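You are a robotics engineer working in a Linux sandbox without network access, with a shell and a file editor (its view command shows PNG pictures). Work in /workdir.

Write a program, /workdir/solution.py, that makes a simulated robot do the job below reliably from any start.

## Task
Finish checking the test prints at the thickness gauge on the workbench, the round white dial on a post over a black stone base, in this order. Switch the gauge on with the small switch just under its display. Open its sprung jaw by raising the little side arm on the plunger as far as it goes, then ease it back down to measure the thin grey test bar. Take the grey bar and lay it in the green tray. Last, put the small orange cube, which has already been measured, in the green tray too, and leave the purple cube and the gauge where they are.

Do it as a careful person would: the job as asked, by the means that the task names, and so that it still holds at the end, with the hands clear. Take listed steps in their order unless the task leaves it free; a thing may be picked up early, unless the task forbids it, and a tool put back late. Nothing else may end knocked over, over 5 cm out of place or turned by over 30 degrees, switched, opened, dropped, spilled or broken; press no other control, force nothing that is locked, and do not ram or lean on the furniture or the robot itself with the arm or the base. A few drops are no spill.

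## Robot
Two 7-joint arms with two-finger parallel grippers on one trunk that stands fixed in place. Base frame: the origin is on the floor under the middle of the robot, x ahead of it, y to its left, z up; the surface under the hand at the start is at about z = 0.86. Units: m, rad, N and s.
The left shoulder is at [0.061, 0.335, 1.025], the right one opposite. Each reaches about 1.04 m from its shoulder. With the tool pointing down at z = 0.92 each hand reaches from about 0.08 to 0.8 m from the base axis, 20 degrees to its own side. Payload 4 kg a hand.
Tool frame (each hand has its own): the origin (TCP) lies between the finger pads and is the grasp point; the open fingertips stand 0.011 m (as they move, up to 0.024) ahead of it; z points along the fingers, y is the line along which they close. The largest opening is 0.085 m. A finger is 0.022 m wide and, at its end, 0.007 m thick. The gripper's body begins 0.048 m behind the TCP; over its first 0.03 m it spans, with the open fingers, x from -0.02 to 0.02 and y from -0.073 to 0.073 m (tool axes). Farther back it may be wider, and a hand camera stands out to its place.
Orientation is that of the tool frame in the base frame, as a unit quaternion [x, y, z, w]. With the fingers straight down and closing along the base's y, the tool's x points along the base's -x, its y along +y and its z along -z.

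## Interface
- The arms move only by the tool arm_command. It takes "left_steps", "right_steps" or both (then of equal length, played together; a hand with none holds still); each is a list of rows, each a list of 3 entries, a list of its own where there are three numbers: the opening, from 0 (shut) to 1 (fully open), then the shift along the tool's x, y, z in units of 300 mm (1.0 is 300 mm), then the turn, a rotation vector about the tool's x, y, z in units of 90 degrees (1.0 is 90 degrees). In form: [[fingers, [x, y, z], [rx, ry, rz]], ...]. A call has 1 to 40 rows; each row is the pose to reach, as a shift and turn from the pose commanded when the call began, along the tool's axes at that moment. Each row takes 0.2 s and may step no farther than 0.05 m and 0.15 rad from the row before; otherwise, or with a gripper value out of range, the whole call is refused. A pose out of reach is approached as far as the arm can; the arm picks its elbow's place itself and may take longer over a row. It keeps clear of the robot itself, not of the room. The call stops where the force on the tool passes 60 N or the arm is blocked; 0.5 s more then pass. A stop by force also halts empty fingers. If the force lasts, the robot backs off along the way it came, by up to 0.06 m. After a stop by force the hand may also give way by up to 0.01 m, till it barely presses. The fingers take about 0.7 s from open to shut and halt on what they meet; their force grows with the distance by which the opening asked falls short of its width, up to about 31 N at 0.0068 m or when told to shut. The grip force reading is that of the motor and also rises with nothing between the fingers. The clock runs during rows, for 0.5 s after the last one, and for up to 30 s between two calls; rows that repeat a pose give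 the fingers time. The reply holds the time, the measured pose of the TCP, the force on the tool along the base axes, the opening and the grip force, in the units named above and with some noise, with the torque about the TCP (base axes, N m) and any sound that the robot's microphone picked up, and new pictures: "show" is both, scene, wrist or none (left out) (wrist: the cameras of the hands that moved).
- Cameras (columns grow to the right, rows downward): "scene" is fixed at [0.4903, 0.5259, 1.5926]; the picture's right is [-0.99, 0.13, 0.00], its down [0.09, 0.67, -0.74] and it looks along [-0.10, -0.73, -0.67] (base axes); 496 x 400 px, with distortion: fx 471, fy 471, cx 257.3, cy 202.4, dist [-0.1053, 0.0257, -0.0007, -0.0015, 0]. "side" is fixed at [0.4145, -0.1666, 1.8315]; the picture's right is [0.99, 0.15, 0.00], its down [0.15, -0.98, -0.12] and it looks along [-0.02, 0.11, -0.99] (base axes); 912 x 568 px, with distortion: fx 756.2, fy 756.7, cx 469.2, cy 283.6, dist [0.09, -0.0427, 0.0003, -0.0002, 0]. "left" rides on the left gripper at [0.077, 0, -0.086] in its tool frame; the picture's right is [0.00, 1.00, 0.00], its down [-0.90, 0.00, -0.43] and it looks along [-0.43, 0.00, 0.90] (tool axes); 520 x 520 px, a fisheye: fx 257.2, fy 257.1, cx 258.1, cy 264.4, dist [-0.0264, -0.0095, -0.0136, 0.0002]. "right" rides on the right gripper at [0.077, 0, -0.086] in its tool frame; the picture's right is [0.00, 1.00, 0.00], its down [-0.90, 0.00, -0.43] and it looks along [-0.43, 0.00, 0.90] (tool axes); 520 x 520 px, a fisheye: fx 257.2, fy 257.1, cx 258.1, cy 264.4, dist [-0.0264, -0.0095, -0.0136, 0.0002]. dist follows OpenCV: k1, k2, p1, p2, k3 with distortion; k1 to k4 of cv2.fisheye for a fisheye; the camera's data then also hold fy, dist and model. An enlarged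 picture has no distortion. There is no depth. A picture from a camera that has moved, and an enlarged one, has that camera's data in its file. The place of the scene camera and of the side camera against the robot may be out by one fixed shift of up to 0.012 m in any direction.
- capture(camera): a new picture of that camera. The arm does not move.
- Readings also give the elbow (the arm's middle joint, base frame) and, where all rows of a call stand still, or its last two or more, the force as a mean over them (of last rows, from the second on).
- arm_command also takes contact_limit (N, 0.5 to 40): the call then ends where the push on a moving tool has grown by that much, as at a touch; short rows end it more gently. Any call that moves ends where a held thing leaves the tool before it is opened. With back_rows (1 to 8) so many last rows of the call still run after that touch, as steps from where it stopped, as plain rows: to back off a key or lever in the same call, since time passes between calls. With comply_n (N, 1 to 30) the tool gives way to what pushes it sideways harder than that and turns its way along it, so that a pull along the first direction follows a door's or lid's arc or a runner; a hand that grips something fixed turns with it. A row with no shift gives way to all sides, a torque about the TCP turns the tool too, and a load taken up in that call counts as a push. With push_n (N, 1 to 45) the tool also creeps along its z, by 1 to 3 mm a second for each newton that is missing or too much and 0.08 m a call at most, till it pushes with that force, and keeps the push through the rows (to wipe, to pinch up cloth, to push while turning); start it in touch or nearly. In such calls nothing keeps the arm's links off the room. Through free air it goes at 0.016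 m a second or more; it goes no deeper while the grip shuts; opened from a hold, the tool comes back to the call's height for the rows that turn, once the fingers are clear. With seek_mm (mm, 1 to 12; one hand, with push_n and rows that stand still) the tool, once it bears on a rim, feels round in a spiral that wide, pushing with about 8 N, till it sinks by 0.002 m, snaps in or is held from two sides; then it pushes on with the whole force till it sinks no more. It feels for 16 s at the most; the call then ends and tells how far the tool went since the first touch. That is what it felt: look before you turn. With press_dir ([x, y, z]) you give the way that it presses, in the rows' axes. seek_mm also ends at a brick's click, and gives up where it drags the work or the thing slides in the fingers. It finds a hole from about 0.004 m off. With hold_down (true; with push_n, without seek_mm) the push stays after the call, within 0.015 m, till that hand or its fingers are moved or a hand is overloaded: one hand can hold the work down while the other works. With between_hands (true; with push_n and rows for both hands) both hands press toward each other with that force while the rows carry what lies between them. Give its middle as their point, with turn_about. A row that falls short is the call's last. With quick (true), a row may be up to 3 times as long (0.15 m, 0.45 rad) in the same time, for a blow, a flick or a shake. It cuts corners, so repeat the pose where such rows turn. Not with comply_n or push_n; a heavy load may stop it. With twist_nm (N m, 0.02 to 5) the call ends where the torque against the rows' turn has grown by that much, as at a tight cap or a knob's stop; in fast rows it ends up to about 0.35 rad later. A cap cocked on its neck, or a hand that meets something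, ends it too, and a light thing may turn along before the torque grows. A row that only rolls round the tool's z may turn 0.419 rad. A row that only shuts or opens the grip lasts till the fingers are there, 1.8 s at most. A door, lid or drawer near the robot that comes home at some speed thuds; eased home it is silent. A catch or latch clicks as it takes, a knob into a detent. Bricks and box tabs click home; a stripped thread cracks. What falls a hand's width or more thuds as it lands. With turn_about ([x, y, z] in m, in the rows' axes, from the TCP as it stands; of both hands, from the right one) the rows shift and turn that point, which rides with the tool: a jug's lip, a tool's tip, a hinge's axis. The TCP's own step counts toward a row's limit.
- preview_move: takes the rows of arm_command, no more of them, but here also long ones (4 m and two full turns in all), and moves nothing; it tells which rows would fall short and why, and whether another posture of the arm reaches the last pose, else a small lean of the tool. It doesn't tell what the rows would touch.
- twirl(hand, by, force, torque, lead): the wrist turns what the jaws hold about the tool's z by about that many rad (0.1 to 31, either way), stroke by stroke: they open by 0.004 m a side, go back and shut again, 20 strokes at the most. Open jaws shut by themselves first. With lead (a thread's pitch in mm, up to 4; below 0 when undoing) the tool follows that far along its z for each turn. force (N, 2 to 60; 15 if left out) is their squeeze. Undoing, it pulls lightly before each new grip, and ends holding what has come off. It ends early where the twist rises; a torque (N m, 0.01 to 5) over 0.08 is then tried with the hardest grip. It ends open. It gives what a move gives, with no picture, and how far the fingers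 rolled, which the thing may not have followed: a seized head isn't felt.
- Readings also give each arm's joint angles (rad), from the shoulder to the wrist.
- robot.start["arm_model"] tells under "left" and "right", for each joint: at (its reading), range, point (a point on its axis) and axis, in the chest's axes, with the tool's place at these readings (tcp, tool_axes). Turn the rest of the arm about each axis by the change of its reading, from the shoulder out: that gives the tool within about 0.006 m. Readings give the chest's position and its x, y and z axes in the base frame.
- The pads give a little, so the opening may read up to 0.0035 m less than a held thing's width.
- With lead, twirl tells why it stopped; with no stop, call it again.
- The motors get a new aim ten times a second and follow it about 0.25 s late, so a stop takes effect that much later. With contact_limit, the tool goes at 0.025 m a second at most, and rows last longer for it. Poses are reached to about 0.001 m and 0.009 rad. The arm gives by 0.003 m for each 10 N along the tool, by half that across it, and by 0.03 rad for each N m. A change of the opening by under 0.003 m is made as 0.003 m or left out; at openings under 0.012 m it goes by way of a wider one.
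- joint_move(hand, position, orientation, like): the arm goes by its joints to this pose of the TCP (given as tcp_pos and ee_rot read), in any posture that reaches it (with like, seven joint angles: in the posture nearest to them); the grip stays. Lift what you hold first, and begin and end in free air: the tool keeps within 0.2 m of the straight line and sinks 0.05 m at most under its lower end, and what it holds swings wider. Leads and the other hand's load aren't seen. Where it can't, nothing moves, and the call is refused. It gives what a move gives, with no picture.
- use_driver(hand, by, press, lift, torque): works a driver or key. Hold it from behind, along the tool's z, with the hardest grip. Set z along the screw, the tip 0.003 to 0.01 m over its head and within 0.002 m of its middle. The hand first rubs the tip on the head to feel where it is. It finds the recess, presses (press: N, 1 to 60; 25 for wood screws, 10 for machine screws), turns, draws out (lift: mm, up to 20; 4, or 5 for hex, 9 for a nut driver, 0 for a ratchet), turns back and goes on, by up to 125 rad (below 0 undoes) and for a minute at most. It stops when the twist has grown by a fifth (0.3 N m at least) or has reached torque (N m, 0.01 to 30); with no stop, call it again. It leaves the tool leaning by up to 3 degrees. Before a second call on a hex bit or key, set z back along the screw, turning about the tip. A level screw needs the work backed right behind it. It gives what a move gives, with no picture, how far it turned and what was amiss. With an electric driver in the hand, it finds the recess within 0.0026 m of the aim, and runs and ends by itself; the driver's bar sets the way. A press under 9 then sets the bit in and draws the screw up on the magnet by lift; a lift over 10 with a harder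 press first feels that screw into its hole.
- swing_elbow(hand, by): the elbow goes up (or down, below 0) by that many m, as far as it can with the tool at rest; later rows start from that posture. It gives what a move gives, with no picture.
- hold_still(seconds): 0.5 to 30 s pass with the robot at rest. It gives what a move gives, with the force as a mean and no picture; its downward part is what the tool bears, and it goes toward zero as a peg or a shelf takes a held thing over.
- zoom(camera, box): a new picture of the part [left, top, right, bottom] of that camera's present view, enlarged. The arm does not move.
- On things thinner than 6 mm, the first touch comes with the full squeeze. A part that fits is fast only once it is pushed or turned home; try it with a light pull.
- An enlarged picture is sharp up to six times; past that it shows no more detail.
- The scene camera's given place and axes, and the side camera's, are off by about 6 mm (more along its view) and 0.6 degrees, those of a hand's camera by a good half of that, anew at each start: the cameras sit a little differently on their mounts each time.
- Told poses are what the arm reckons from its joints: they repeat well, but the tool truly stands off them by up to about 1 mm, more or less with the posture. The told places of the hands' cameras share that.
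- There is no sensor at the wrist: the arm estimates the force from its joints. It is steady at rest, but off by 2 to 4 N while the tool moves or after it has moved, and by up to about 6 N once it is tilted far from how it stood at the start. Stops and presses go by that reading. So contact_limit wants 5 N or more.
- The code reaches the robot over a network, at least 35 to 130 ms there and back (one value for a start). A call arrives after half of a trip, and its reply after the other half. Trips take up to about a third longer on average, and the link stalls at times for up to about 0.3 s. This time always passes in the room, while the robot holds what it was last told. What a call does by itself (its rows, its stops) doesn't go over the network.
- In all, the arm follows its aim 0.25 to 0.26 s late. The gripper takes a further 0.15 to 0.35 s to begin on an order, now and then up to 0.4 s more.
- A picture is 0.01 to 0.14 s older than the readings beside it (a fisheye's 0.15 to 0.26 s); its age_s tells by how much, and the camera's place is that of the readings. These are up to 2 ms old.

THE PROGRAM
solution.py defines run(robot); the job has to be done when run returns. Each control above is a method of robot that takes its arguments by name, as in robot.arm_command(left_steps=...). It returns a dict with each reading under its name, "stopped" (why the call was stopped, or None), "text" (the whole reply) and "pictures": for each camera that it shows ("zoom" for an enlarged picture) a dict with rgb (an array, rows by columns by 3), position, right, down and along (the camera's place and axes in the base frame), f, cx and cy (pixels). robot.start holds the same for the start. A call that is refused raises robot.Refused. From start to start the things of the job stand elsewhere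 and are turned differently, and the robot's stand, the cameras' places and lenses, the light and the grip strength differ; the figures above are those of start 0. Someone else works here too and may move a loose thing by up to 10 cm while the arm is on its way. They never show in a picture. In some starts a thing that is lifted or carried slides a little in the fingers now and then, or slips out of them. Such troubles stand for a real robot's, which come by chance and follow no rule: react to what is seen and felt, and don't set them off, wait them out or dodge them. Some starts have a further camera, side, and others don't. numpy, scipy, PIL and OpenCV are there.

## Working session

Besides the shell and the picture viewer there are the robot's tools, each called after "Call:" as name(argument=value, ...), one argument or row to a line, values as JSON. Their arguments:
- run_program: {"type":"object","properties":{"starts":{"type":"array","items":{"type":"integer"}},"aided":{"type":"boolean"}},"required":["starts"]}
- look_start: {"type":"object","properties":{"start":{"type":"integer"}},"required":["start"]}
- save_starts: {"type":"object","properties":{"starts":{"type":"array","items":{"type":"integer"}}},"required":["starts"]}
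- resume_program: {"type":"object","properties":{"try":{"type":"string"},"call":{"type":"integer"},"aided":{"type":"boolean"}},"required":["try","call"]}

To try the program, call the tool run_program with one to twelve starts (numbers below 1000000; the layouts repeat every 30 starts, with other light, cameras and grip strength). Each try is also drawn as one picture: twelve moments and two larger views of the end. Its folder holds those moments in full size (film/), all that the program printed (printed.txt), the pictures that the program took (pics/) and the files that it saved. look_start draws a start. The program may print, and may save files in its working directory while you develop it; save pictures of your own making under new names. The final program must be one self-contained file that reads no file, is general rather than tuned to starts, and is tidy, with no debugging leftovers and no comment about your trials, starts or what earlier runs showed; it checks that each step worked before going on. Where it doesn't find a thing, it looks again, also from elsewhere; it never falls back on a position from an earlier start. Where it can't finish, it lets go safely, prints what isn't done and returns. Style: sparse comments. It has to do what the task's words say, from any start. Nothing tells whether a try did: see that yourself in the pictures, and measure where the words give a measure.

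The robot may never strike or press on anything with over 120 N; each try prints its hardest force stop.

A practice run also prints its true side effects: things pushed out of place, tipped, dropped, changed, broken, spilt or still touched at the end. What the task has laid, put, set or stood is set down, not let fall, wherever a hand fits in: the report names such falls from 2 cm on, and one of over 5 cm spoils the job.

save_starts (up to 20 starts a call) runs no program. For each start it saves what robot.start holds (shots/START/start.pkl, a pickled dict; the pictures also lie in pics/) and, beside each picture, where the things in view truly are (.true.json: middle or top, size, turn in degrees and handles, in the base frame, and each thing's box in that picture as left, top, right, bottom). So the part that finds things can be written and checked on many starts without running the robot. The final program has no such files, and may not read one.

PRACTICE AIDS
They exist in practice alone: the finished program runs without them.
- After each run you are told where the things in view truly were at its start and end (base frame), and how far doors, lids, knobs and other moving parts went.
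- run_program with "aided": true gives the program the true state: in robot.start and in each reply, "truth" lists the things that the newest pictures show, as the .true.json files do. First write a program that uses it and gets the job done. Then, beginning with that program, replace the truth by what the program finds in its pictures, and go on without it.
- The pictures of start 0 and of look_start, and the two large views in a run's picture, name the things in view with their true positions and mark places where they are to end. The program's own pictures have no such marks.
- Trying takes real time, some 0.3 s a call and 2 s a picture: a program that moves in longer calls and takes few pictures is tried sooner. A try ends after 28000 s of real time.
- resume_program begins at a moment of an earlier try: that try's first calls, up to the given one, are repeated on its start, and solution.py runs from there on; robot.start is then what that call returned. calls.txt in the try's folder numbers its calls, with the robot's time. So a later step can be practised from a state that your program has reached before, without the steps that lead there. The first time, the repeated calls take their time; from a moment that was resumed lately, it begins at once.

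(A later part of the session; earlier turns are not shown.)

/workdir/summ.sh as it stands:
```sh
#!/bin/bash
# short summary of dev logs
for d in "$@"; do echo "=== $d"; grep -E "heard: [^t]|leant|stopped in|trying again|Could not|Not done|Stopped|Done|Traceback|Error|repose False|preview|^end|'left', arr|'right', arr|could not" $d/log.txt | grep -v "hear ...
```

```bash
cd /workdir && ./summ.sh runs/025_* && cat runs/025_start1/log.txt | cut -c1-170 | sed -n 1,200p
```

```text
=== runs/025_start1
   -> ('left', array([-0.,  0., 29.,  0.]), array([-0.0389,  0.    ,  0.0214]), np.float64(0.0132)) cpu 1.1
   -> ('left', array([59.,  0.,  0.,  0.]), array([-0.    ,  0.    ,  0.0124]), np.float64(0.0146)) cpu 1.2
   [114] arm_command stopped in row 6 (left hand): the held thing left the tool; the commanded pose is now the  []
orange cube: it slipped out of the fingers; trying again
   -> ('left', array([ -0.,   0.,  22., -60.]), array([-0.006 ,  0.    ,  0.0148]), np.float64(0.016)) cpu 2.8
orange cube: the fingers did not get the orange cube; trying again
   -> ('left', array([  1.,   0.,  29., -60.]), array([-0.0082,  0.    ,  0.0148]), np.float64(0.0159)) cpu 2.6
   [163] arm_command stopped in row 8 (left hand): the held thing left the tool; the commanded pose is now the  []
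orange cube: it slipped out of the fingers; trying again
   -> ('left', array([ 10.,   0.,  29., -60.]), array([-0.0082,  0.    ,  0.0148]), np.float64(0.0159)) cpu 2.5
   -> ('left', array([32.,  0.,  0.,  0.]), array([-0.    ,  0.    ,  0.0124]), np.float64(0.0162)) cpu 1.2
Done: the gauge is on, the bar is measured, and bar and cube lie in the tray.
end 235 375.2
=== runs/025_start14
   -> ('right', array([-0.,  0., 29.,  0.]), array([-0.0479,  0.    ,  0.0214]), np.float64(0.0148)) cpu 0.9
   [80] arm_command stopped in row 5 (right hand): the held thing left the tool; the commanded pose is now the []
grey bar: it slipped out of the fingers; trying again
   -> ('left', array([-1.,  0., 29.,  0.]), array([-0.0389,  0.    ,  0.0214]), np.float64(0.0133)) cpu 1.2
   -> ('right', array([-24.,   0.,   0.,   0.]), array([-0.    ,  0.    ,  0.0124]), np.float64(0.0162)) cpu 1.1
Done: the gauge is on, the bar is measured, and bar and cube lie in the tray.
end 154 237.9
=== runs/025_start53
   -> ('right', array([ 0.,  0., 29.,  0.]), array([-0.0389,  0.    ,  0.0214]), np.float64(0.013)) cpu 1.0
   -> ('right', array([-59.,  -0.,   0.,   0.]), array([-0.    ,  0.    ,  0.0124]), np.float64(0.0162)) cpu 0.9
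Done: the gauge is on, the bar is measured, and bar and cube lie in the tray.
end 127 202.9
=== runs/025_start77
   -> ('left', array([-0.,  0., 29.,  0.]), array([-0.0479,  0.    ,  0.0214]), np.float64(0.0164)) cpu 1.4
   [85] arm_command stopped in row 4 (left hand): the held thing left the tool; the commanded pose is now the  []
grey bar: it slipped out of the fingers; trying again
   [114] preview left hand would fall short: row 12, 13, 14 (row 12: joint 6, 7 at its end (1 is at the shoulder); short by 0.024 m and 1.588 rad; another posture of the arm reaches the last
   [115] preview left hand would fall short: row 11, 12, 13, 14 (row 11: joint 6, 7 at its end (1 is at the shoulder); short by 0.025 m and 1.623 rad; another posture of the arm reaches the 
   [118] preview right hand would fall short: row 13 (row 13: the arm would meet the other arm; short by 0.04 m and 0.07 rad; another posture of the arm reaches the last pose)
   [119] preview right hand would fall short: row 12, 13 (row 12: the arm would meet the other arm; short by 0.027 m and 0.07 rad; another posture of the arm reaches the last pose)
   [120] preview right hand would fall short: row 15, 16 (row 15: the arm would meet the other arm; short by 0.029 m and 0.192 rad; another posture of the arm reaches the last pose)
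   -> ('left', array([159.,   0., -12.,   0.]), array([0.003 , 0.    , 0.0142]), np.float64(0.015)) cpu 3.1
Done: the gauge is on, the bar is measured, and bar and cube lie in the tray.
end 145 230.9
   [2] repose True
   [4] repose True
  [7] fit finger pads q 0.53 [-0.9  1.7  2.6]
  [11] fit finger pads q 0.60 [ 0.7  5.2 -1. ]
[12] t=20 switch_on
[12] t=20 face_gauge
   [14] repose True
   [15] repose True
  [17] search thickness gauge [0.52, 0.32, 0.31, 0.15, 0.15] err [4.  3.5 0. ] [-0.2  0.   0. ]
  [18] fit thickness gauge q 0.69 err [-0.6  2.   2.3] [0.3 0.  0. ]
  [22] fit thickness gauge q 0.66 err [-1.7  0.7  1.7] [-0.8  0.   0. ]
   -> (0.08, None) cpu 1.3
   [27] moved thickness gauge power switch [0.688, -0.07, 1.026] None -> [0.688, -0.07, 1.036] None tilt None 24.0
   [27] arm_command  ['heard: click']
[28] t=48 face_gauge
  [32] fit thickness gauge q 0.66 err [-1.   1.2  1.3] [0.7 0.  0. ]
   -> (0.94, 0.13) cpu 0.2
[33] t=51 measure
[36] t=58 raise_side_arm
   [37] moved thickness gauge lifter [0.715, -0.091, 0.96] None -> [0.715, -0.091, 0.993] None tilt None 0.0442
   -> (True, np.float64(0.9928), array([ -2.9,   3.2, -11. ])) cpu 0.0
   [45] moved thickness gauge lifter [0.715, -0.091, 0.999] None -> [0.715, -0.091, 0.96] None tilt None 0.0115
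[46] t=84 face_gauge
  [50] fit thickness gauge q 0.64 err [0.4 0.9 0.6] [0.2 0.  0. ]
   -> (0.94, 0.98) cpu 0.2
[51] t=87 put_bar
   [54] repose True
   [55] repose True
  [59] search green tray [0.87, 0.44, 0.37, 0.36, 0.22] err [-2.7 -0.9  0. ] [-0.1  0.   0. ]
  [59] search grey bar [0.86, 0.67, 0.46, 0.37, 0.24] err [ 2.4 -3.2 -7.5] [  0.    2.9 -17.2]
[59] t=102 inspect
  [67] search grey bar [0.91, 0.58, 0.37, 0.23, 0.12] err [-3.3 -1.1 -0.5] [-0.5  1.7  6.4]
  [67] fit grey bar q 0.95 err [ 1.2 -2.3 -4.9] [-0.2  0.3 -0.4]
  [67] fit grey bar q 0.95 err [ 1.2 -2.3 -4.9] [-0.3  0.   0. ]
  [67] fit grey bar q 0.46 err [ -7.2  -8.5 -11.6] [-0.3  0.  90. ]
[67] t=112 pick
[67] t=112 plan
   -> ('left', array([-0.,  0., 29.,  0.]), array([-0.0389,  0.    ,  0.0214]), np.float64(0.0132)) cpu 1.1
  [73] fit grey bar q 0.94 err [ 2.6  0.3 -1. ] [0.4 0.  0. ]
   [78] moved thickness gauge lifter [0.715, -0.091, 0.96] None -> [0.715, -0.091, 0.949] None tilt None -0.0
   [78] moved printed test bar [0.69, -0.075, 0.901] -180.0 -> [0.691, -0.033, 0.901] 180.0 tilt 0 
   [79] moved printed test bar [0.691, -0.033, 0.901] 180.0 -> [0.594, -0.035, 0.943] 180.0 tilt 0 
   -> 0.024 cpu 1.3
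[79] t=138 lay
   [81] moved printed test bar [0.594, -0.035, 0.943] 180.0 -> [0.27, 0.192, 0.945] -72.0 tilt 2 
  [82] fit green tray q 1.00 err [-0.7  0.4  0. ] [0.7 0.  0. ]
   [83] moved printed test bar [0.27, 0.192, 0.945] -72.0 -> [0.271, 0.192, 0.892] -72.0 tilt 2 
   [84] moved printed test bar [0.271, 0.192, 0.892] -72.0 -> [0.27, 0.191, 0.869] -72.0 tilt 0 
   [84] short left [-0.1 -0.6 10.9] 0.01 [ 0.7 -3.9  1.9]
   -> (array([0.282 , 0.1567, 0.8904]), array([0.0089, 0.    , 0.0054])) cpu 0.4
  [92] search green tray [0.9, 0.9, 0.51, 0.33, 0.18] err [-3. -1.  0.] [0.2 0.  0. ]
  [92] search grey bar [0.94, 0.66, 0.51, 0.19, 0.17] err [  0.1  -0.2 -11.2] [-0.2 -2.3  4.3]
[92] t=160 put_cube
  [94] search green tray [0.88, 0.45, 0.37, 0.36, 0.25] err [-2.9 -1.1  0. ] [0.2 0.  0. ]
  [94] search orange cube [0.71, 0.44, 0.41, 0.39, 0.34] err [-1.7 -0.7  0.5] [-0.1  0.   0. ]
[94] t=160 inspect
  [102] search orange cube [0.98, 0.69, 0.43, 0.09] err [ 0.7  0.2 -0.8] [-0.6 -1.7 -3. ]
  [102] fit orange cube q 0.98 err [ 1.9  0.5 -2.7] [0.4 0.5 2.4]
  [102] fit orange cube q 0.99 err [ 1.3  0.6 -2. ] [0.1 0.  0. ]
[102] t=171 lost_top
    face [0. 0. 1.] [0.99, 0.93]
   -> [] cpu 0.3
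[102] t=171 pick
[102] t=171 plan
   -> ('left', array([59.,  0.,  0.,  0.]), array([-0.    ,  0.    ,  0.0124]), np.float64(0.0146)) cpu 1.2
  [107] fit orange cube q 1.00 err [ 0.7  1.6 -1.5] [0.6 0.  0. ]
   [112] moved orange [0.573, 0.069, 0.873] -121.0 -> [0.573, 0.07, 0.952] -121.0 tilt 0 
   -> 0.0248 cpu 1.3
[112] t=186 lay
   [114] moved orange [0.573, 0.07, 0.952] -121.0 -> [0.454, 0.079, 0.872] 82.0 tilt 90 
   [114] arm_command stopped in row 6 (left hand): the held thing left the tool; the commanded pose is now the  []
orange cube: it slipped out of the fingers; trying again
[114] t=188 let_go
  [121] search green tray [0.87, 0.48, 0.46, 0.37, 0.25] err [-2.4 -1.3  0. ] [-0.1  0.   0. ]
  [121] search orange cube [0.87, 0.55, 0.44] err [ 0.9 -1.5 -8.5] [ 7.7 -5.8  4.1]
[121] t=198 inspect
  [129] search orange cube [0.96, 0.45] err [-0.1  0.5  0.6] [ 5.6 -1.1  2.6]
  [129] fit orange cube q 0.93 err [0.2 0.2 0.6] [ 6.5  0.2 -0.7]
  [129] fit orange cube q 0.93 err [0.3 0.2 0.2] [7.6 0.  0. ]
[129] t=207 lost_top
    face [0. 0. 1.] [0.35, 0.33]
    face [-1.    0.01 -0.  ] [0.85, 0.87]
   -> [array([-1.    ,  0.0064, -0.    ])] cpu 0.8
[129] t=207 pick
[129] t=207 plan
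   -> ('left', array([ -0.,   0.,  22., -60.]), array([-0.006 ,  0.    ,  0.0148]), np.float64(0.016)) cpu 2.8
  [134] fit orange cube q 0.83 err [ 2.6 -0.  -2.6] [4.4 0.  0. ]
   [136] moved orange [0.454, 0.079, 0.872] 82.0 -> [0.507, 0.019, 0.873] -30.0 tilt 90 
orange cube: the fingers did not get the orange cube; trying again
[138] t=221 let_go
  [145] search green tray [0.88, 0.88, 0.5, 0.36, 0.25] err [-2.8 -1.1  0. ] [0. 0. 0.]
  [145] search orange cube [0.83, 0.52, 0.46] err [ 1.9 -2.2 -7.4] [ 0.9  2.8 -6. ]
[145] t=232 inspect
  [153] search orange cube [1.0, 0.5] err [-0.2 -0.1 -0. ] [ 3.7 -1.6  0.7]
  [153] fit orange cube q 0.99 err [-0.2 -0.  -1. ] [ 2.5 -0.2  0.2]
  [153] fit orange cube q 0.99 err [-0.1 -0.  -1.2] [2.2 0.  0. ]
[153] t=242 lost_top
    face [0. 0. 1.] [0.24, 0.27]
    face [-1.   -0.02 -0.  ] [0.91, 0.92]
   -> [array([-0.9998, -0.0217, -0.    ])] cpu 0.8
[153] t=242 pick
[153] t=242 plan
   -> ('left', array([  1.,   0.,  29., -60.]), array([-0.0082,  0.    ,  0.0148]), np.float64(0.0159)) cpu 2.6
  [158] fit orange cube q 1.00 err [ 4.   0.3 -2.3] [1. 0. 0.]
   [163] moved orange [0.507, 0.019, 0.873] 94.0 -> [0.527, 0.02, 0.873] -170.0 tilt 90 
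   [163] arm_command stopped in row 8 (left hand): the held thing left the tool; the commanded pose is now the  []
orange cube: it slipped out of the fingers; trying again
[163] t=260 let_go
  [170] search green tray [0.87, 0.47, 0.41, 0.36, 0.25] err [-2.6 -1.2  0. ] [-0.1  0.   0. ]
  [170] search orange cube [0.83, 0.72, 0.51, 0.44, 0.16] err [ 3.7 -2.1 -8.4] [ 0.2  2.9 -6.6]
[170] t=270 inspect
  [178] search orange cube [0.98, 0.65] err [ 0.1 -1.8 -1.9] [-1.6 14.7 -2.8]
  [178] fit orange cube q 0.99 err [ 0.2 -1.8 -2.7] [-0.6  4.  -0. ]
  [178] fit orange cube q 0.99 err [-0.5 -1.8 -1.7] [-0.2  0.   0. ]
[178] t=282 lost_top
    face [0. 0. 1.] [0.27, 0.22]
    face [-0.99 -0.17 -0.  ] [0.92, 0.95]
   -> [array([-0.9854, -0.1703, -0.    ])] cpu 0.8
[178] t=282 pick
[178] t=282 plan
   -> ('left', array([ 10.,   0.,  29., -60.]), array([-0.0082,  0.    ,  0.0148]), np.float64(0.0159)) cpu 2.5
  [184] fit orange cube q 1.00 err [ 2.2  0.4 -0.7] [0.7 0.  0. ]
   [189] moved orange [0.527, 0.02, 0.873] -58.0 -> [0.528, 0.02, 0.952] -143.0 tilt 90 
   -> 0.0248 cpu 2.7
[189] t=304 lay
   [191] moved orange [0.528, 0.02, 0.952] -158.0 -> [0.439, -0.041, 0.959] -147.0 tilt 30 
   [192] moved orange [0.439, -0.041, 0.959] -147.0 -> [0.439, -0.04, 0.901] -147.0 tilt 29 
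   [193] moved orange [0.439, -0.04, 0.901] -147.0 -> [0.44, -0.04, 0.877] -147.0 tilt 30 
   [193] short left [0.6 0.6 9.5] 0.01 [ 0.4 -0.2  2.1]
   [194] moved orange [0.44, -0.04, 0.877] -147.0 -> [0.445, -0.036, 0.872] -147.0 tilt 0 
   -> (array([ 0.4473, -0.0352,  0.8916]), array([0.2421, 0.0982, 0.0066])) cpu 1.6
  [201] search green tray [0.86, 0.86, 0.48, 0.36, 0.25] err [-2.5 -1.2  0. ] [-0.1  0.   0. ]
  [201] search orange cube [0.8, 0.47, 0.42, 0.42, 0.3] err [ 1.4 -2.1 -7.8] [-3.3 -3.  -8.3]
[201] t=326 inspect
  [209] search orange cube [0.99] err [-1.2 -2.1  3.3] [-2.9 -2.4  2.3]
  [209] fit orange cube q 0.98 err [-0.7 -2.2  0.2] [-2.  -2.3 -0.2]
  [209] fit orange cube q 0.98 err [-1.3 -2.1  1.5] [-0.9  0.   0. ]
[209] t=337 lost_top
    face [0. 0. 1.] [0.96, 0.96]
   -> [] cpu 0.2
[209] t=337 pick
[209] t=337 plan
   -> ('left', array([32.,  0.,  0.,  0.]), array([-0.    ,  0.    ,  0.0124]), np.float64(0.0162)) cpu 1.2
  [215] fit orange cube q 1.00 err [ 1.   0.7 -1. ] [-0.3  0.   0. ]
   [220] moved orange [0.445, -0.035, 0.873] -148.0 -> [0.445, -0.035, 0.954] -148.0 tilt 1 
   -> 0.0248 cpu 1.3
[220] t=356 lay
   [222] moved orange [0.445, -0.036, 0.953] -148.0 -> [0.322, 0.131, 0.953] -177.0 tilt 0 
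  [223] fit green tray q 0.98 err [-1.5  0.8  0. ] [0.5 0.  0. ]
   [224] moved orange [0.322, 0.131, 0.953] -177.0 -> [0.321, 0.132, 0.898] -177.0 tilt 0 
   [225] moved orange [0.321, 0.132, 0.898] -177.0 -> [0.32, 0.131, 0.876] -177.0 tilt 0 
   [225] short left [-0.4 -0.3 12.1] 0.0 [-0.5 -1.6  3.1]
   -> (array([0.3219, 0.1312, 0.8879]), array([0.045 , 0.03  , 0.0029])) cpu 0.4
  [233] search green tray [0.79, 0.54, 0.4, 0.38, 0.21] err [-2.4 -1.2  0. ] [0. 0. 0.]
  [233] search orange cube [0.78] err [  2.    2.3 -15.3] [  2.7 -16.3 -12.4]
[233] t=375 check_tray
  [235] search green tray [0.86, 0.45, 0.37, 0.35, 0.22] err [-2.7 -0.9  0. ] [0.2 0.  0. ]
  [235] search grey bar [0.92, 0.72, 0.19, 0.19, 0.18] err [  0.2   0.3 -13.6] [-0.5 -2.9  6.1]
  [235] search orange cube [0.85] err [ -1.   -0.1 -13.9] [ 3.5 -5.3  1.3]
Done: the gauge is on, the bar is measured, and bar and cube lie in the tray.
end 235 375.2
```

```bash
cd /workdir && cp main.py main_v6.py && cp main.py solution.py && python3 -c "import solution" && python3 -m pyflakes solution.py 2>&1 | head; grep -nE "truth|open\(|pickle|imwrite|save" solution.py; grep -n "#" solution.py
```

```text
python3.13: No module named pyflakes
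20:# ---------------------------------------------------------------- geometry
90:# ---------------------------------------------------------------- shapes
114:# The gauge's frame has its origin on the bench under the plunger; the dial faces -x.
120:    Box.span((-0.055, 0.105), (-0.06, 0.06), (0, 0.025)),  # the stone, low enough to let fingertips near its top
121:    Box.span((-0.007, 0.007), (-0.007, 0.007), (0.035, 0.155)),  # plunger
122:    Box.span((-0.005, 0.005), (-0.07, 0), (0.088, 0.112)),  # side arm
123:    Box.span((-0.017, 0.016), (-0.034, 0.034), (0.152, 0.22)),  # dial
124:    Box.span((-0.042, -0.015), (-0.009, 0.009), (0.165, 0.187)),  # switch
125:    Box.span((0.016, 0.1), (-0.015, 0.015), (0.035, 0.24)),  # post
126:    Box.span((-0.045, 0.3), (0.13, 0.9), (0, 0.5)),  # the equipment on either side
128:    Box.span((-0.7, 0.3), (-0.9, -0.445), (0, 1)),  # the wall at the bench's end
159:# ---------------------------------------------------------------- seeing
161:# The twelve edges of a box: the axis along each, and the normals of the two faces that meet in it.
342:# ---------------------------------------------------------------- the arms
471:# ---------------------------------------------------------------- the job
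511:    # ---- moving about
562:    # ---- the gauge
677:    # ---- finding the prints
803:    # ---- picking and laying
```

Call:
run_program(
  starts=[120,153,186,219,252,285,318,351,384,417],
)

```text
start 120: the program ran to its end; ended at 295 s after 192 calls; force stops 0; side effects: none; picture: runs/026_start120/film.png
truly, at the start (base frame, m): thickness gauge power switch middle [0.688, -0.07, 1.026], turned to -24.0 degrees (shut -24.0, open 24.0); thickness gauge lifter middle [0.715, -0.091, 0.96], slid to 0.0115 (shut 0.0, open 0.05); printed test bar middle [0.691, -0.075, 0.901], turned 180.0 degrees; done tray top [0.32, -0.11, 0.863], turned -173.0 degrees; test cube middle [0.593, -0.069, 0.872], turned -38.0 degrees; spool roller middle [0.52, -0.275, 0.869], turned -96.0 degrees; spool roller middle [0.516, -0.2, 0.869], turned -94.0 degrees; done tray middle [0.32, -0.11, 0.885], turned -173.0 degrees; spool roller middle [0.53, -0.35, 0.869], turned -85.0 degrees; test cube middle [0.54, -0.138, 0.872], turned -90.0 degrees; arbor press ram middle [0.72, -0.3, 1.123], slid to -0.0 (shut 0.0, open 0.07); drone battery middle [0.536, 0.127, 0.873], turned -88.0 degrees; drone battery middle [0.524, 0.192, 0.873], turned -82.0 degrees; drone battery middle [0.538, 0.062, 0.873], turned -90.0 degrees; arbor press lever middle [0.769, -0.374, 1.259], turned to -0.0 degrees (shut 0.0, open 95.0); drone battery charger power switch middle [0.653, 0.102, 0.883], turned to -24.0 degrees (shut -24.0, open 24.0)
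truly, at the end (base frame, m): thickness gauge power switch middle [0.688, -0.07, 1.036], turned to 24.0 degrees (shut -24.0, open 24.0); thickness gauge lifter middle [0.715, -0.091, 0.949], slid to -0.0 (shut 0.0, open 0.05); printed test bar middle [0.345, -0.098, 0.869], turned -176.0 degrees; done tray top [0.32, -0.11, 0.863], turned -173.0 degrees; test cube middle [0.283, -0.15, 0.875], turned 60.0 degrees; done tray middle [0.32, -0.11, 0.885], turned -173.0 degrees; drone battery middle [0.524, 0.192, 0.873], turned -82.0 degrees; spool roller middle [0.516, -0.2, 0.869], turned -94.0 degrees; arbor press ram middle [0.72, -0.3, 1.123], slid to -0.0 (shut 0.0, open 0.07); test cube middle [0.54, -0.138, 0.872], turned -90.0 degrees; drone battery middle [0.536, 0.127, 0.873], turned -88.0 degrees; spool roller middle [0.52, -0.275, 0.869], turned -96.0 degrees; drone battery middle [0.538, 0.062, 0.873], turned -90.0 degrees; spool roller middle [0.53, -0.35, 0.869], turned -85.0 degrees
truly, parts that move: thickness gauge power switch turns from -24 (shut) to 24 (open) degrees: -24 at the start, -24 to 24 on the way, 24 at the end; thickness gauge lifter slides from 0 (shut) to 50 (open) mm: 11.5 at the start, -0 to 50 on the way, -0 at the end; arbor press ram slides from 0 (shut) to 70 (open) mm: -0 at the start, -0 to -0 on the way, -0 at the end; arbor press lever turns from 0 (shut) to 95 (open) degrees: -0 at the start, -0 to -0 on the way, -0 at the end; drone battery charger power switch turns from -24 (shut) to 24 (open) degrees: -24 at the start, -24 to -24 on the way, -24 at the end
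grey bar: it slipped out of the fingers; trying again
grey bar: it slipped out of the fingers; trying again
grey bar: it slipped out of the fingers; trying again
orange cube: it slipped out of the fingers; trying again
Done: the gauge is on, the bar is measured, and bar and cube lie in the tray.

start 153: the program ran to its end; ended at 209 s after 128 calls; force stops 0; side effects: none; picture: runs/026_start153/film.png
truly, at the start (base frame, m): thickness gauge power switch middle [0.688, -0.07, 1.026], turned to -24.0 degrees (shut -24.0, open 24.0); thickness gauge lifter middle [0.715, -0.091, 0.96], slid to 0.0115 (shut 0.0, open 0.05); printed test bar middle [0.691, -0.075, 0.901], turned 180.0 degrees; done tray top [0.327, 0.19, 0.863], turned 11.0 degrees; test cube middle [0.523, 0.07, 0.872], turned 20.0 degrees; done tray middle [0.327, 0.19, 0.885], turned 11.0 degrees; drone battery middle [0.536, 0.233, 0.873], turned -88.0 degrees; drone battery middle [0.538, 0.168, 0.873], turned -90.0 degrees; drone battery middle [0.524, 0.298, 0.873], turned -82.0 degrees; spool roller middle [0.516, -0.2, 0.869], turned -94.0 degrees; test cube middle [0.54, -0.032, 0.872], turned -90.0 degrees; drone battery charger power switch middle [0.653, 0.102, 0.883], turned to -24.0 degrees (shut -24.0, open 24.0); finished sensor board middle [0.547, 0.4, 0.864], turned -85.0 degrees; spool roller middle [0.519, -0.275, 0.869], turned -96.0 degrees; board test jig lever middle [0.769, 0.385, 1.199], turned to -0.0 degrees (shut 0.0, open 95.0); arbor press ram middle [0.72, -0.3, 1.123], slid to -0.0 (shut 0.0, open 0.07)
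truly, at the end (base frame, m): thickness gauge power switch middle [0.688, -0.07, 1.036], turned to 24.0 degrees (shut -24.0, open 24.0); thickness gauge lifter middle [0.715, -0.091, 0.949], slid to -0.0 (shut 0.0, open 0.05); printed test bar middle [0.356, 0.194, 0.869], turned -79.0 degrees; done tray top [0.327, 0.19, 0.863], turned 11.0 degrees; test cube middle [0.297, 0.184, 0.875], turned -4.0 degrees; done tray middle [0.327, 0.19, 0.885], turned 11.0 degrees; spool roller middle [0.516, -0.2, 0.869], turned -94.0 degrees; drone battery middle [0.538, 0.168, 0.873], turned -90.0 degrees; arbor press ram middle [0.72, -0.3, 1.123], slid to -0.0 (shut 0.0, open 0.07); drone battery middle [0.536, 0.233, 0.873], turned -88.0 degrees; spool roller middle [0.519, -0.275, 0.869], turned -96.0 degrees; drone battery middle [0.524, 0.298, 0.873], turned -82.0 degrees; test cube middle [0.54, -0.032, 0.872], turned -90.0 degrees; spool roller middle [0.53, -0.35, 0.869], turned -85.0 degrees
truly, parts that move: thickness gauge power switch turns from -24 (shut) to 24 (open) degrees: -24 at the start, -24 to 24 on the way, 24 at the end; thickness gauge lifter slides from 0 (shut) to 50 (open) mm: 11.5 at the start, -0 to 50 on the way, -0 at the end; drone battery charger power switch turns from -24 (shut) to 24 (open) degrees: -24 at the start, -24 to -24 on the way, -24 at the end; board test jig lever turns from 0 (shut) to 95 (open) degrees: -0 at the start, -0 to -0 on the way, -0 at the end; arbor press ram slides from 0 (shut) to 70 (open) mm: -0 at the start, -0 to -0 on the way, -0 at the end; wire drawer slides from 0 (shut) to 340 (open) mm: 0 at the start, 0 to 0 on the way, 0 at the end; arbor press lever turns from 0 (shut) to 95 (open) degrees: -0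 at the start, -0 to -0 on the way, -0 at the end; blue parts cabinet bottom row fourth drawer slides from 0 (shut) to 100 (open) mm: -0 at the start, -0 to -0 on the way, -0 at the end
Done: the gauge is on, the bar is measured, and bar and cube lie in the tray.

start 186: the program ran to its end; ended at 212 s after 129 calls; force stops 0; side effects: none; picture: runs/026_start186/film.png
truly, at the start (base frame, m): thickness gauge power switch middle [0.738, -0.07, 1.026], turned to -24.0 degrees (shut -24.0, open 24.0); thickness gauge lifter middle [0.765, -0.091, 0.96], slid to 0.0115 (shut 0.0, open 0.05); printed test bar middle [0.741, -0.075, 0.901], turned 180.0 degrees; done tray top [0.367, -0.084, 0.863], turned 114.0 degrees; test cube middle [0.551, 0.061, 0.872], turned 57.0 degrees; done tray middle [0.367, -0.084, 0.885], turned 114.0 degrees; spool roller middle [0.566, -0.2, 0.869], turned -94.0 degrees; spool roller middle [0.57, -0.275, 0.869], turned -96.0 degrees; test cube middle [0.529, -0.07, 0.872], turned -90.0 degrees; drone battery middle [0.527, 0.13, 0.873], turned -90.0 degrees; drone battery middle [0.525, 0.195, 0.873], turned -88.0 degrees; spool roller middle [0.58, -0.35, 0.869], turned -85.0 degrees; arbor press ram middle [0.77, -0.3, 1.123], slid to -0.0 (shut 0.0, open 0.07); drone battery middle [0.513, 0.26, 0.873], turned -82.0 degrees; wire drawer middle [0.418, -0.18, 0.739], slid to 0.0 (shut 0.0, open 0.34)
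truly, at the end (base frame, m): thickness gauge power switch middle [0.738, -0.07, 1.036], turned to 24.0 degrees (shut -24.0, open 24.0); thickness gauge lifter middle [0.765, -0.091, 0.949], slid to -0.0 (shut 0.0, open 0.05); printed test bar middle [0.373, -0.062, 0.869], turned -171.0 degrees; done tray top [0.367, -0.084, 0.863], turned 114.0 degrees; test cube middle [0.382, -0.124, 0.875], turned -21.0 degrees; done tray middle [0.367, -0.084, 0.885], turned 114.0 degrees; drone battery middle [0.525, 0.195, 0.873], turned -88.0 degrees; drone battery middle [0.513, 0.26, 0.873], turned -82.0 degrees; drone battery middle [0.527, 0.13, 0.873], turned -90.0 degrees; test cube middle [0.529, -0.07, 0.872], turned -90.0 degrees; spool roller middle [0.566, -0.2, 0.869], turned -94.0 degrees; spool roller middle [0.57, -0.275, 0.869], turned -96.0 degrees; arbor press ram middle [0.77, -0.3, 1.123], slid to -0.0 (shut 0.0, open 0.07); spool roller middle [0.58, -0.35, 0.869], turned -85.0 degrees
truly, parts that move: thickness gauge power switch turns from -24 (shut) to 24 (open) degrees: -24 at the start, -24 to 24 on the way, 24 at the end; thickness gauge lifter slides from 0 (shut) to 50 (open) mm: 11.5 at the start, -0 to 50 on the way, -0 at the end; arbor press ram slides from 0 (shut) to 70 (open) mm: -0 at the start, -0 to -0 on the way, -0 at the end; wire drawer slides from 0 (shut) to 340 (open) mm: 0 at the start, 0 to 0 on the way, 0 at the end; drone battery charger power switch turns from -24 (shut) to 24 (open) degrees: -24 at the start, -24 to -24 on the way, -24 at the end; arbor press lever turns from 0 (shut) to 95 (open) degrees: -0 at the start, -0 to -0 on the way, -0 at the end; servos drawer slides from 0 (shut) to 340 (open) mm: 0 at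 the start, 0 to 0 on the way, 0 at the end; hot ends drawer slides from 0 (shut) to 340 (open) mm: 0 at the start, 0 to 0 on the way, 0 at the end
Done: the gauge is on, the bar is measured, and bar and cube lie in the tray.

start 219: the program ran to its end; ended at 258 s after 158 calls; force stops 0; side effects: none; picture: runs/026_start219/film.png
truly, at the start (base frame, m): thickness gauge power switch middle [0.738, -0.02, 1.026], turned to -24.0 degrees (shut -24.0, open 24.0); thickness gauge lifter middle [0.765, -0.041, 0.96], slid to 0.0115 (shut 0.0, open 0.05); printed test bar middle [0.741, -0.025, 0.901], turned 180.0 degrees; done tray top [0.373, -0.027, 0.863], turned 134.0 degrees; test cube middle [0.644, -0.15, 0.872], turned -139.0 degrees; spool roller middle [0.569, -0.225, 0.869], turned -96.0 degrees; spool roller middle [0.566, -0.15, 0.869], turned -94.0 degrees; spool roller middle [0.58, -0.3, 0.869], turned -85.0 degrees; done tray middle [0.373, -0.027, 0.885], turned 134.0 degrees; arbor press ram middle [0.77, -0.25, 1.123], slid to -0.0 (shut 0.0, open 0.07); test cube middle [0.59, -0.052, 0.872], turned -90.0 degrees; drone battery middle [0.588, 0.148, 0.873], turned -90.0 degrees; drone battery middle [0.586, 0.213, 0.873], turned -88.0 degrees; drone battery middle [0.574, 0.278, 0.873], turned -82.0 degrees
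truly, at the end (base frame, m): thickness gauge power switch middle [0.738, -0.02, 1.036], turned to 24.0 degrees (shut -24.0, open 24.0); thickness gauge lifter middle [0.765, -0.041, 0.949], slid to -0.0 (shut 0.0, open 0.05); printed test bar middle [0.385, 0.024, 0.869], turned 133.0 degrees; done tray top [0.373, -0.027, 0.863], turned 134.0 degrees; test cube middle [0.341, -0.016, 0.875], turned -76.0 degrees; done tray middle [0.373, -0.027, 0.885], turned 134.0 degrees; spool roller middle [0.566, -0.15, 0.869], turned -94.0 degrees; spool roller middle [0.569, -0.225, 0.869], turned -96.0 degrees; drone battery middle [0.586, 0.213, 0.873], turned -88.0 degrees; drone battery middle [0.588, 0.148, 0.873], turned -90.0 degrees; drone battery middle [0.574, 0.278, 0.873], turned -82.0 degrees; arbor press ram middle [0.77, -0.25, 1.123], slid to -0.0 (shut 0.0, open 0.07); spool roller middle [0.58, -0.3, 0.869], turned -85.0 degrees; test cube middle [0.59, -0.052, 0.872], turned -90.0 degrees
truly, parts that move: thickness gauge power switch turns from -24 (shut) to 24 (open) degrees: -24 at the start, -24 to 24 on the way, 24 at the end; thickness gauge lifter slides from 0 (shut) to 50 (open) mm: 11.5 at the start, -0 to 50 on the way, -0 at the end; arbor press ram slides from 0 (shut) to 70 (open) mm: -0 at the start, -0 to -0 on the way, -0 at the end; drone battery charger power switch turns from -24 (shut) to 24 (open) degrees: -24 at the start, -24 to -24 on the way, -24 at the end; arbor press lever turns from 0 (shut) to 95 (open) degrees: -0 at the start, -0 to -0 on the way, -0 at the end
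grey bar: it slipped out of the fingers; trying again
Done: the gauge is on, the bar is measured, and bar and cube lie in the tray.

start 252: the program ran to its end; ended at 293 s after 180 calls; force stops 0; side effects: none; picture: runs/026_start252/film.png
truly, at the start (base frame, m): thickness gauge power switch middle [0.688, -0.07, 1.026], turned to -24.0 degrees (shut -24.0, open 24.0); thickness gauge lifter middle [0.715, -0.091, 0.96], slid to 0.0115 (shut 0.0, open 0.05); printed test bar middle [0.691, -0.075, 0.901], turned 180.0 degrees; done tray top [0.287, -0.012, 0.863], turned 171.0 degrees; test cube middle [0.455, -0.168, 0.872], turned 12.0 degrees; drone battery middle [0.524, 0.184, 0.873], turned -82.0 degrees; drone battery middle [0.536, 0.119, 0.873], turned -88.0 degrees; drone battery middle [0.538, 0.054, 0.873], turned -90.0 degrees; spool roller middle [0.516, -0.2, 0.869], turned -94.0 degrees; drone battery charger power switch middle [0.653, 0.102, 0.883], turned to -24.0 degrees (shut -24.0, open 24.0); spool roller middle [0.519, -0.275, 0.869], turned -96.0 degrees; done tray middle [0.287, -0.012, 0.885], turned 171.0 degrees; arbor press ram middle [0.72, -0.3, 1.123], slid to -0.0 (shut 0.0, open 0.07); test cube middle [0.54, -0.146, 0.872], turned -90.0 degrees; spool roller middle [0.53, -0.35, 0.869], turned -85.0 degrees; finished sensor board middle [0.547, 0.4, 0.864], turned -85.0 degrees
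truly, at the end (base frame, m): thickness gauge power switch middle [0.688, -0.07, 1.036], turned to 24.0 degrees (shut -24.0, open 24.0); thickness gauge lifter middle [0.715, -0.091, 0.949], slid to -0.0 (shut 0.0, open 0.05); printed test bar middle [0.254, -0.007, 0.869], turned 172.0 degrees; done tray top [0.287, -0.012, 0.863], turned 171.0 degrees; test cube middle [0.332, -0.018, 0.875], turned 82.0 degrees; drone battery middle [0.524, 0.184, 0.873], turned -82.0 degrees; spool roller middle [0.516, -0.2, 0.869], turned -94.0 degrees; arbor press ram middle [0.72, -0.3, 1.123], slid to -0.0 (shut 0.0, open 0.07); done tray middle [0.287, -0.012, 0.885], turned 171.0 degrees; test cube middle [0.54, -0.146, 0.872], turned -90.0 degrees; drone battery middle [0.536, 0.119, 0.873], turned -88.0 degrees; spool roller middle [0.519, -0.275, 0.869], turned -96.0 degrees; drone battery middle [0.538, 0.054, 0.873], turned -90.0 degrees; spool roller middle [0.53, -0.35, 0.869], turned -85.0 degrees
truly, parts that move: thickness gauge power switch turns from -24 (shut) to 24 (open) degrees: -24 at the start, -24 to 24 on the way, 24 at the end; thickness gauge lifter slides from 0 (shut) to 50 (open) mm: 11.5 at the start, -0 to 50 on the way, -0 at the end; drone battery charger power switch turns from -24 (shut) to 24 (open) degrees: -24 at the start, -24 to -24 on the way, -24 at the end; arbor press ram slides from 0 (shut) to 70 (open) mm: -0 at the start, -0 to -0 on the way, -0 at the end; arbor press lever turns from 0 (shut) to 95 (open) degrees: -0 at the start, -0 to -0 on the way, -0 at the end; wire drawer slides from 0 (shut) to 340 (open) mm: 0 at the start, 0 to 0 on the way, 0 at the end
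grey bar: it slipped out of the fingers; trying again
orange cube: the fingers did not get the orange cube; trying again
Done: the gauge is on, the bar is measured, and bar and cube lie in the tray.

start 285: the program ran to its end; ended at 222 s after 136 calls; force stops 0; side effects: none; picture: runs/026_start285/film.png
truly, at the start (base frame, m): thickness gauge power switch middle [0.738, -0.07, 1.026], turned to -24.0 degrees (shut -24.0, open 24.0); thickness gauge lifter middle [0.765, -0.091, 0.96], slid to 0.0115 (shut 0.0, open 0.05); printed test bar middle [0.741, -0.075, 0.901], turned 180.0 degrees; done tray top [0.492, 0.144, 0.863], turned 92.0 degrees; test cube middle [0.573, -0.113, 0.872], turned -162.0 degrees; done tray middle [0.492, 0.144, 0.885], turned 92.0 degrees; spool roller middle [0.566, -0.2, 0.869], turned -94.0 degrees; spool roller middle [0.569, -0.275, 0.869], turned -96.0 degrees; drone battery middle [0.659, 0.13, 0.873], turned -90.0 degrees; drone battery middle [0.657, 0.195, 0.873], turned -88.0 degrees; drone battery middle [0.645, 0.26, 0.873], turned -82.0 degrees; spool roller middle [0.58, -0.35, 0.869], turned -85.0 degrees
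truly, at the end (base frame, m): thickness gauge power switch middle [0.738, -0.07, 1.036], turned to 24.0 degrees (shut -24.0, open 24.0); thickness gauge lifter middle [0.765, -0.091, 0.949], slid to -0.0 (shut 0.0, open 0.05); printed test bar middle [0.49, 0.114, 0.869], turned -179.0 degrees; done tray top [0.492, 0.144, 0.863], turned 92.0 degrees; test cube middle [0.478, 0.068, 0.875], turned -179.0 degrees; done tray middle [0.492, 0.144, 0.885], turned 92.0 degrees; spool roller middle [0.566, -0.2, 0.869], turned -94.0 degrees; spool roller middle [0.569, -0.275, 0.869], turned -96.0 degrees; arbor press ram middle [0.77, -0.3, 1.123], slid to -0.0 (shut 0.0, open 0.07); spool roller middle [0.58, -0.35, 0.869], turned -85.0 degrees
truly, parts that move: thickness gauge power switch turns from -24 (shut) to 24 (open) degrees: -24 at the start, -24 to 24 on the way, 24 at the end; thickness gauge lifter slides from 0 (shut) to 50 (open) mm: 11.5 at the start, -0 to 50 on the way, -0 at the end; arbor press ram slides from 0 (shut) to 70 (open) mm: -0 at the start, -0 to -0 on the way, -0 at the end; drone battery charger power switch turns from -24 (shut) to 24 (open) degrees: -24 at the start, -24 to -24 on the way, -24 at the end; arbor press lever turns from 0 (shut) to 95 (open) degrees: -0 at the start, -0 to -0 on the way, -0 at the end
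Done: the gauge is on, the bar is measured, and bar and cube lie in the tray.

start 318: the program ran to its end; ended at 217 s after 128 calls; force stops 0; side effects: none; picture: runs/026_start318/film.png
truly, at the start (base frame, m): thickness gauge power switch middle [0.688, -0.02, 1.026], turned to -24.0 degrees (shut -24.0, open 24.0); thickness gauge lifter middle [0.715, -0.041, 0.96], slid to 0.0115 (shut 0.0, open 0.05); printed test bar middle [0.691, -0.025, 0.901], turned 180.0 degrees; done tray top [0.291, 0.338, 0.863], turned 94.0 degrees; test cube middle [0.576, -0.042, 0.872], turned 94.0 degrees; spool roller middle [0.516, -0.15, 0.869], turned -94.0 degrees; test cube middle [0.467, -0.02, 0.872], turned -90.0 degrees; spool roller middle [0.519, -0.225, 0.869], turned -96.0 degrees; arbor press ram middle [0.72, -0.25, 1.123], slid to -0.0 (shut 0.0, open 0.07); drone battery middle [0.463, 0.245, 0.873], turned -88.0 degrees; spool roller middle [0.53, -0.3, 0.869], turned -85.0 degrees; drone battery middle [0.451, 0.31, 0.873], turned -82.0 degrees; drone battery middle [0.464, 0.18, 0.873], turned -90.0 degrees; done tray middle [0.291, 0.338, 0.885], turned 94.0 degrees; thickness gauge middle [0.74, -0.02, 0.98], turned -90.0 degrees; wire drawer middle [0.368, -0.13, 0.739], slid to 0.0 (shut 0.0, open 0.34)
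truly, at the end (base frame, m): thickness gauge power switch middle [0.688, -0.02, 1.036], turned to 24.0 degrees (shut -24.0, open 24.0); thickness gauge lifter middle [0.715, -0.041, 0.949], slid to -0.0 (shut 0.0, open 0.05); printed test bar middle [0.288, 0.366, 0.869], turned -86.0 degrees; done tray top [0.291, 0.338, 0.863], turned 94.0 degrees; test cube middle [0.293, 0.277, 0.875], turned 169.0 degrees; drone battery middle [0.464, 0.18, 0.873], turned -90.0 degrees; drone battery middle [0.463, 0.245, 0.873], turned -88.0 degrees; arbor press ram middle [0.72, -0.25, 1.123], slid to -0.0 (shut 0.0, open 0.07); drone battery middle [0.451, 0.31, 0.873], turned -82.0 degrees; spool roller middle [0.516, -0.15, 0.869], turned -94.0 degrees; done tray middle [0.291, 0.338, 0.885], turned 94.0 degrees; spool roller middle [0.519, -0.225, 0.869], turned -96.0 degrees; test cube middle [0.467, -0.02, 0.872], turned -90.0 degrees; spool roller middle [0.53, -0.3, 0.869], turned -85.0 degrees; arbor press lever middle [0.769, -0.325, 1.259], turned to -0.0 degrees (shut 0.0, open 95.0); drone battery charger power switch middle [0.653, 0.152, 0.883], turned to -24.0 degrees (shut -24.0, open 24.0)
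truly, parts that move: thickness gauge power switch turns from -24 (shut) to 24 (open) degrees: -24 at the start, -24 to 24 on the way, 24 at the end; thickness gauge lifter slides from 0 (shut) to 50 (open) mm: 11.5 at the start, -0 to 50 on the way, -0 at the end; arbor press ram slides from 0 (shut) to 70 (open) mm: -0 at the start, -0 to -0 on the way, -0 at the end; wire drawer slides from 0 (shut) to 340 (open) mm: 0 at the start, 0 to 0 on the way, 0 at the end; arbor press lever turns from 0 (shut) to 95 (open) degrees: -0 at the start, -0 to -0 on the way, -0 at the end; drone battery charger power switch turns from -24 (shut) to 24 (open) degrees: -24 at the start, -24 to -24 on the way, -24 at the end
Done: the gauge is on, the bar is measured, and bar and cube lie in the tray.

start 351: the program ran to its end; ended at 302 s after 191 calls; force stops 0; side effects: none; picture: runs/026_start351/film.png
truly, at the start (base frame, m): thickness gauge power switch middle [0.688, -0.07, 1.026], turned to -24.0 degrees (shut -24.0, open 24.0); thickness gauge lifter middle [0.715, -0.091, 0.96], slid to 0.0115 (shut 0.0, open 0.05); printed test bar middle [0.691, -0.075, 0.901], turned 180.0 degrees; done tray top [0.361, 0.193, 0.863], turned -88.0 degrees; test cube middle [0.487, -0.13, 0.872], turned -109.0 degrees; done tray middle [0.361, 0.193, 0.885], turned -88.0 degrees; spool roller middle [0.516, -0.2, 0.869], turned -94.0 degrees; test cube middle [0.54, -0.113, 0.872], turned -90.0 degrees; spool roller middle [0.519, -0.275, 0.869], turned -96.0 degrees; arbor press ram middle [0.72, -0.3, 1.123], slid to -0.0 (shut 0.0, open 0.07); drone battery middle [0.524, 0.217, 0.873], turned -82.0 degrees; drone battery middle [0.536,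 0.152, 0.873], turned -88.0 degrees; spool roller middle [0.53, -0.35, 0.869], turned -85.0 degrees; drone battery middle [0.538, 0.087, 0.873], turned -90.0 degrees; arbor press lever middle [0.769, -0.375, 1.259], turned to -0.0 degrees (shut 0.0, open 95.0); thickness gauge middle [0.74, -0.07, 0.98], turned -90.0 degrees
truly, at the end (base frame, m): thickness gauge power switch middle [0.688, -0.07, 1.036], turned to 24.0 degrees (shut -24.0, open 24.0); thickness gauge lifter middle [0.715, -0.091, 0.949], slid to -0.0 (shut 0.0, open 0.05); printed test bar middle [0.359, 0.216, 0.869], turned -88.0 degrees; done tray top [0.361, 0.193, 0.863], turned -88.0 degrees; test cube middle [0.405, 0.161, 0.875], turned -88.0 degrees; done tray middle [0.361, 0.193, 0.885], turned -88.0 degrees; drone battery middle [0.524, 0.217, 0.873], turned -82.0 degrees; spool roller middle [0.516, -0.2, 0.869], turned -94.0 degrees; drone battery middle [0.536, 0.152, 0.873], turned -88.0 degrees; arbor press ram middle [0.72, -0.3, 1.123], slid to -0.0 (shut 0.0, open 0.07); test cube middle [0.54, -0.113, 0.872], turned -90.0 degrees; spool roller middle [0.519, -0.275, 0.869], turned -96.0 degrees; drone battery middle [0.538, 0.087, 0.873], turned -90.0 degrees; spool roller middle [0.53, -0.35, 0.869], turned -85.0 degrees
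truly, parts that move: thickness gauge power switch turns from -24 (shut) to 24 (open) degrees: -24 at the start, -24 to 24 on the way, 24 at the end; thickness gauge lifter slides from 0 (shut) to 50 (open) mm: 11.5 at the start, -0 to 50 on the way, -0 at the end; arbor press ram slides from 0 (shut) to 70 (open) mm: -0 at the start, -0 to -0 on the way, -0 at the end; arbor press lever turns from 0 (shut) to 95 (open) degrees: -0 at the start, -0 to -0 on the way, -0 at the end; drone battery charger power switch turns from -24 (shut) to 24 (open) degrees: -24 at the start, -24 to -24 on the way, -24 at the end; board test jig pin plate slides from 0 (shut) to 70 (open) mm: -0 at the start, -0 to -0 on the way, -0 at the end; board test jig lever turns from 0 (shut) to 95 (open) degrees: -0 at the start, -0 to -0 on the way, -0 at the end
Done: the gauge is on, the bar is measured, and bar and cube lie in the tray.

start 384: the program ran to its end; ended at 243 s after 154 calls; force stops 0; side effects: none; picture: runs/026_start384/film.png
truly, at the start (base frame, m): thickness gauge power switch middle [0.688, -0.07, 1.026], turned to -24.0 degrees (shut -24.0, open 24.0); thickness gauge lifter middle [0.715, -0.091, 0.96], slid to 0.0115 (shut 0.0, open 0.05); printed test bar middle [0.691, -0.075, 0.901], turned 180.0 degrees; done tray top [0.358, 0.33, 0.863], turned -116.0 degrees; test cube middle [0.568, -0.132, 0.872], turned -48.0 degrees; spool roller middle [0.516, -0.2, 0.869], turned -94.0 degrees; spool roller middle [0.52, -0.275, 0.869], turned -96.0 degrees; spool roller middle [0.53, -0.35, 0.869], turned -85.0 degrees; arbor press ram middle [0.72, -0.3, 1.123], slid to -0.0 (shut 0.0, open 0.07); test cube middle [0.604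, -0.07, 0.872], turned -90.0 degrees; done tray middle [0.358, 0.33, 0.885], turned -116.0 degrees; wire drawer middle [0.368, -0.18, 0.739], slid to 0.0 (shut 0.0, open 0.34); thickness gauge middle [0.74, -0.07, 0.98], turned -90.0 degrees; drone battery middle [0.602, 0.13, 0.873], turned -90.0 degrees; drone battery middle [0.6, 0.195, 0.873], turned -88.0 degrees; drone battery middle [0.588, 0.26, 0.873], turned -82.0 degrees
truly, at the end (base frame, m): thickness gauge power switch middle [0.688, -0.07, 1.036], turned to 24.0 degrees (shut -24.0, open 24.0); thickness gauge lifter middle [0.715, -0.091, 0.949], slid to -0.0 (shut 0.0, open 0.05); printed test bar middle [0.373, 0.354, 0.869], turned -117.0 degrees; done tray top [0.358, 0.33, 0.863], turned -116.0 degrees; test cube middle [0.334, 0.273, 0.875], turned -28.0 degrees; done tray middle [0.358, 0.33, 0.885], turned -116.0 degrees; spool roller middle [0.516, -0.2, 0.869], turned -94.0 degrees; arbor press ram middle [0.72, -0.3, 1.123], slid to -0.0 (shut 0.0, open 0.07); spool roller middle [0.52, -0.275, 0.869], turned -96.0 degrees; drone battery middle [0.6, 0.195, 0.873], turned -88.0 degrees; drone battery middle [0.588, 0.26, 0.873], turned -82.0 degrees; spool roller middle [0.53, -0.35, 0.869], turned -85.0 degrees; drone battery middle [0.602, 0.13, 0.873], turned -90.0 degrees; test cube middle [0.604, -0.07, 0.872], turned -90.0 degrees
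truly, parts that move: thickness gauge power switch turns from -24 (shut) to 24 (open) degrees: -24 at the start, -24 to 24 on the way, 24 at the end; thickness gauge lifter slides from 0 (shut) to 50 (open) mm: 11.5 at the start, -0 to 50 on the way, -0 at the end; arbor press ram slides from 0 (shut) to 70 (open) mm: -0 at the start, -0 to -0 on the way, -0 at the end; wire drawer slides from 0 (shut) to 340 (open) mm: 0 at the start, 0 to 0 on the way, 0 at the end; arbor press lever turns from 0 (shut) to 95 (open) degrees: -0 at the start, -0 to -0 on the way, -0 at the end; drone battery charger power switch turns from -24 (shut) to 24 (open) degrees: -24 at the start, -24 to -24 on the way, -24 at the end; blue parts cabinet bottom row fourth drawer slides from 0 (shut) to 100 (open) mm: -0 at the start, -0 to -0 on the way, -0 at the end; board test jig pin plate slides from 0 (shut) to 70 (open) mm: -0 at the start, -0 to -0 on the way, -0 at the end
orange cube: the fingers did not get the orange cube; trying again
Done: the gauge is on, the bar is measured, and bar and cube lie in the tray.

start 417: the program ran to its end; ended at 224 s after 130 calls; force stops 0; side effects: none; picture: runs/026_start417/film.png
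truly, at the start (base frame, m): thickness gauge power switch middle [0.738, -0.02, 1.026], turned to -24.0 degrees (shut -24.0, open 24.0); thickness gauge lifter middle [0.765, -0.041, 0.96], slid to 0.0115 (shut 0.0, open 0.05); printed test bar middle [0.741, -0.025, 0.901], turned 180.0 degrees; done tray top [0.392, 0.236, 0.863], turned -87.0 degrees; test cube middle [0.637, 0.027, 0.872], turned -127.0 degrees; spool roller middle [0.566, -0.15, 0.869], turned -94.0 degrees; test cube middle [0.59, -0.09, 0.872], turned -90.0 degrees; spool roller middle [0.569, -0.225, 0.869], turned -96.0 degrees; spool roller middle [0.58, -0.3, 0.869], turned -85.0 degrees; arbor press ram middle [0.77, -0.25, 1.123], slid to -0.0 (shut 0.0, open 0.07); drone battery middle [0.588, 0.11, 0.873], turned -90.0 degrees; done tray middle [0.392, 0.236, 0.885], turned -87.0 degrees; drone battery middle [0.586, 0.175, 0.873], turned -88.0 degrees; thickness gauge middle [0.79, -0.02, 0.98], turned -90.0 degrees; drone battery middle [0.574, 0.24, 0.873], turned -82.0 degrees; drone battery charger power switch middle [0.703, 0.152, 0.883], turned to -24.0 degrees (shut -24.0, open 24.0)
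truly, at the end (base frame, m): thickness gauge power switch middle [0.738, -0.02, 1.036], turned to 24.0 degrees (shut -24.0, open 24.0); thickness gauge lifter middle [0.765, -0.041, 0.949], slid to -0.0 (shut 0.0, open 0.05); printed test bar middle [0.389, 0.258, 0.869], turned -87.0 degrees; done tray top [0.392, 0.236, 0.863], turned -87.0 degrees; test cube middle [0.379, 0.169, 0.875], turned -118.0 degrees; done tray middle [0.392, 0.236, 0.885], turned -87.0 degrees; spool roller middle [0.566, -0.15, 0.869], turned -94.0 degrees; spool roller middle [0.569, -0.225, 0.869], turned -96.0 degrees; drone battery middle [0.574, 0.24, 0.873], turned -82.0 degrees; drone battery middle [0.586, 0.175, 0.873], turned -88.0 degrees; drone battery middle [0.588, 0.11, 0.873], turned -90.0 degrees; test cube middle [0.59, -0.09, 0.872], turned -90.0 degrees; arbor press ram middle [0.77, -0.25, 1.123], slid to -0.0 (shut 0.0, open 0.07); spool roller middle [0.58, -0.3, 0.869], turned -85.0 degrees
truly, parts that move: thickness gauge power switch turns from -24 (shut) to 24 (open) degrees: -24 at the start, -24 to 24 on the way, 24 at the end; thickness gauge lifter slides from 0 (shut) to 50 (open) mm: 11.5 at the start, -0 to 50 on the way, -0 at the end; arbor press ram slides from 0 (shut) to 70 (open) mm: -0 at the start, -0 to -0 on the way, -0 at the end; drone battery charger power switch turns from -24 (shut) to 24 (open) degrees: -24 at the start, -24 to -24 on the way, -24 at the end; arbor press lever turns from 0 (shut) to 95 (open) degrees: -0 at the start, -0 to -0 on the way, -0 at the end
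Done: the gauge is on, the bar is measured, and bar and cube lie in the tray.
```

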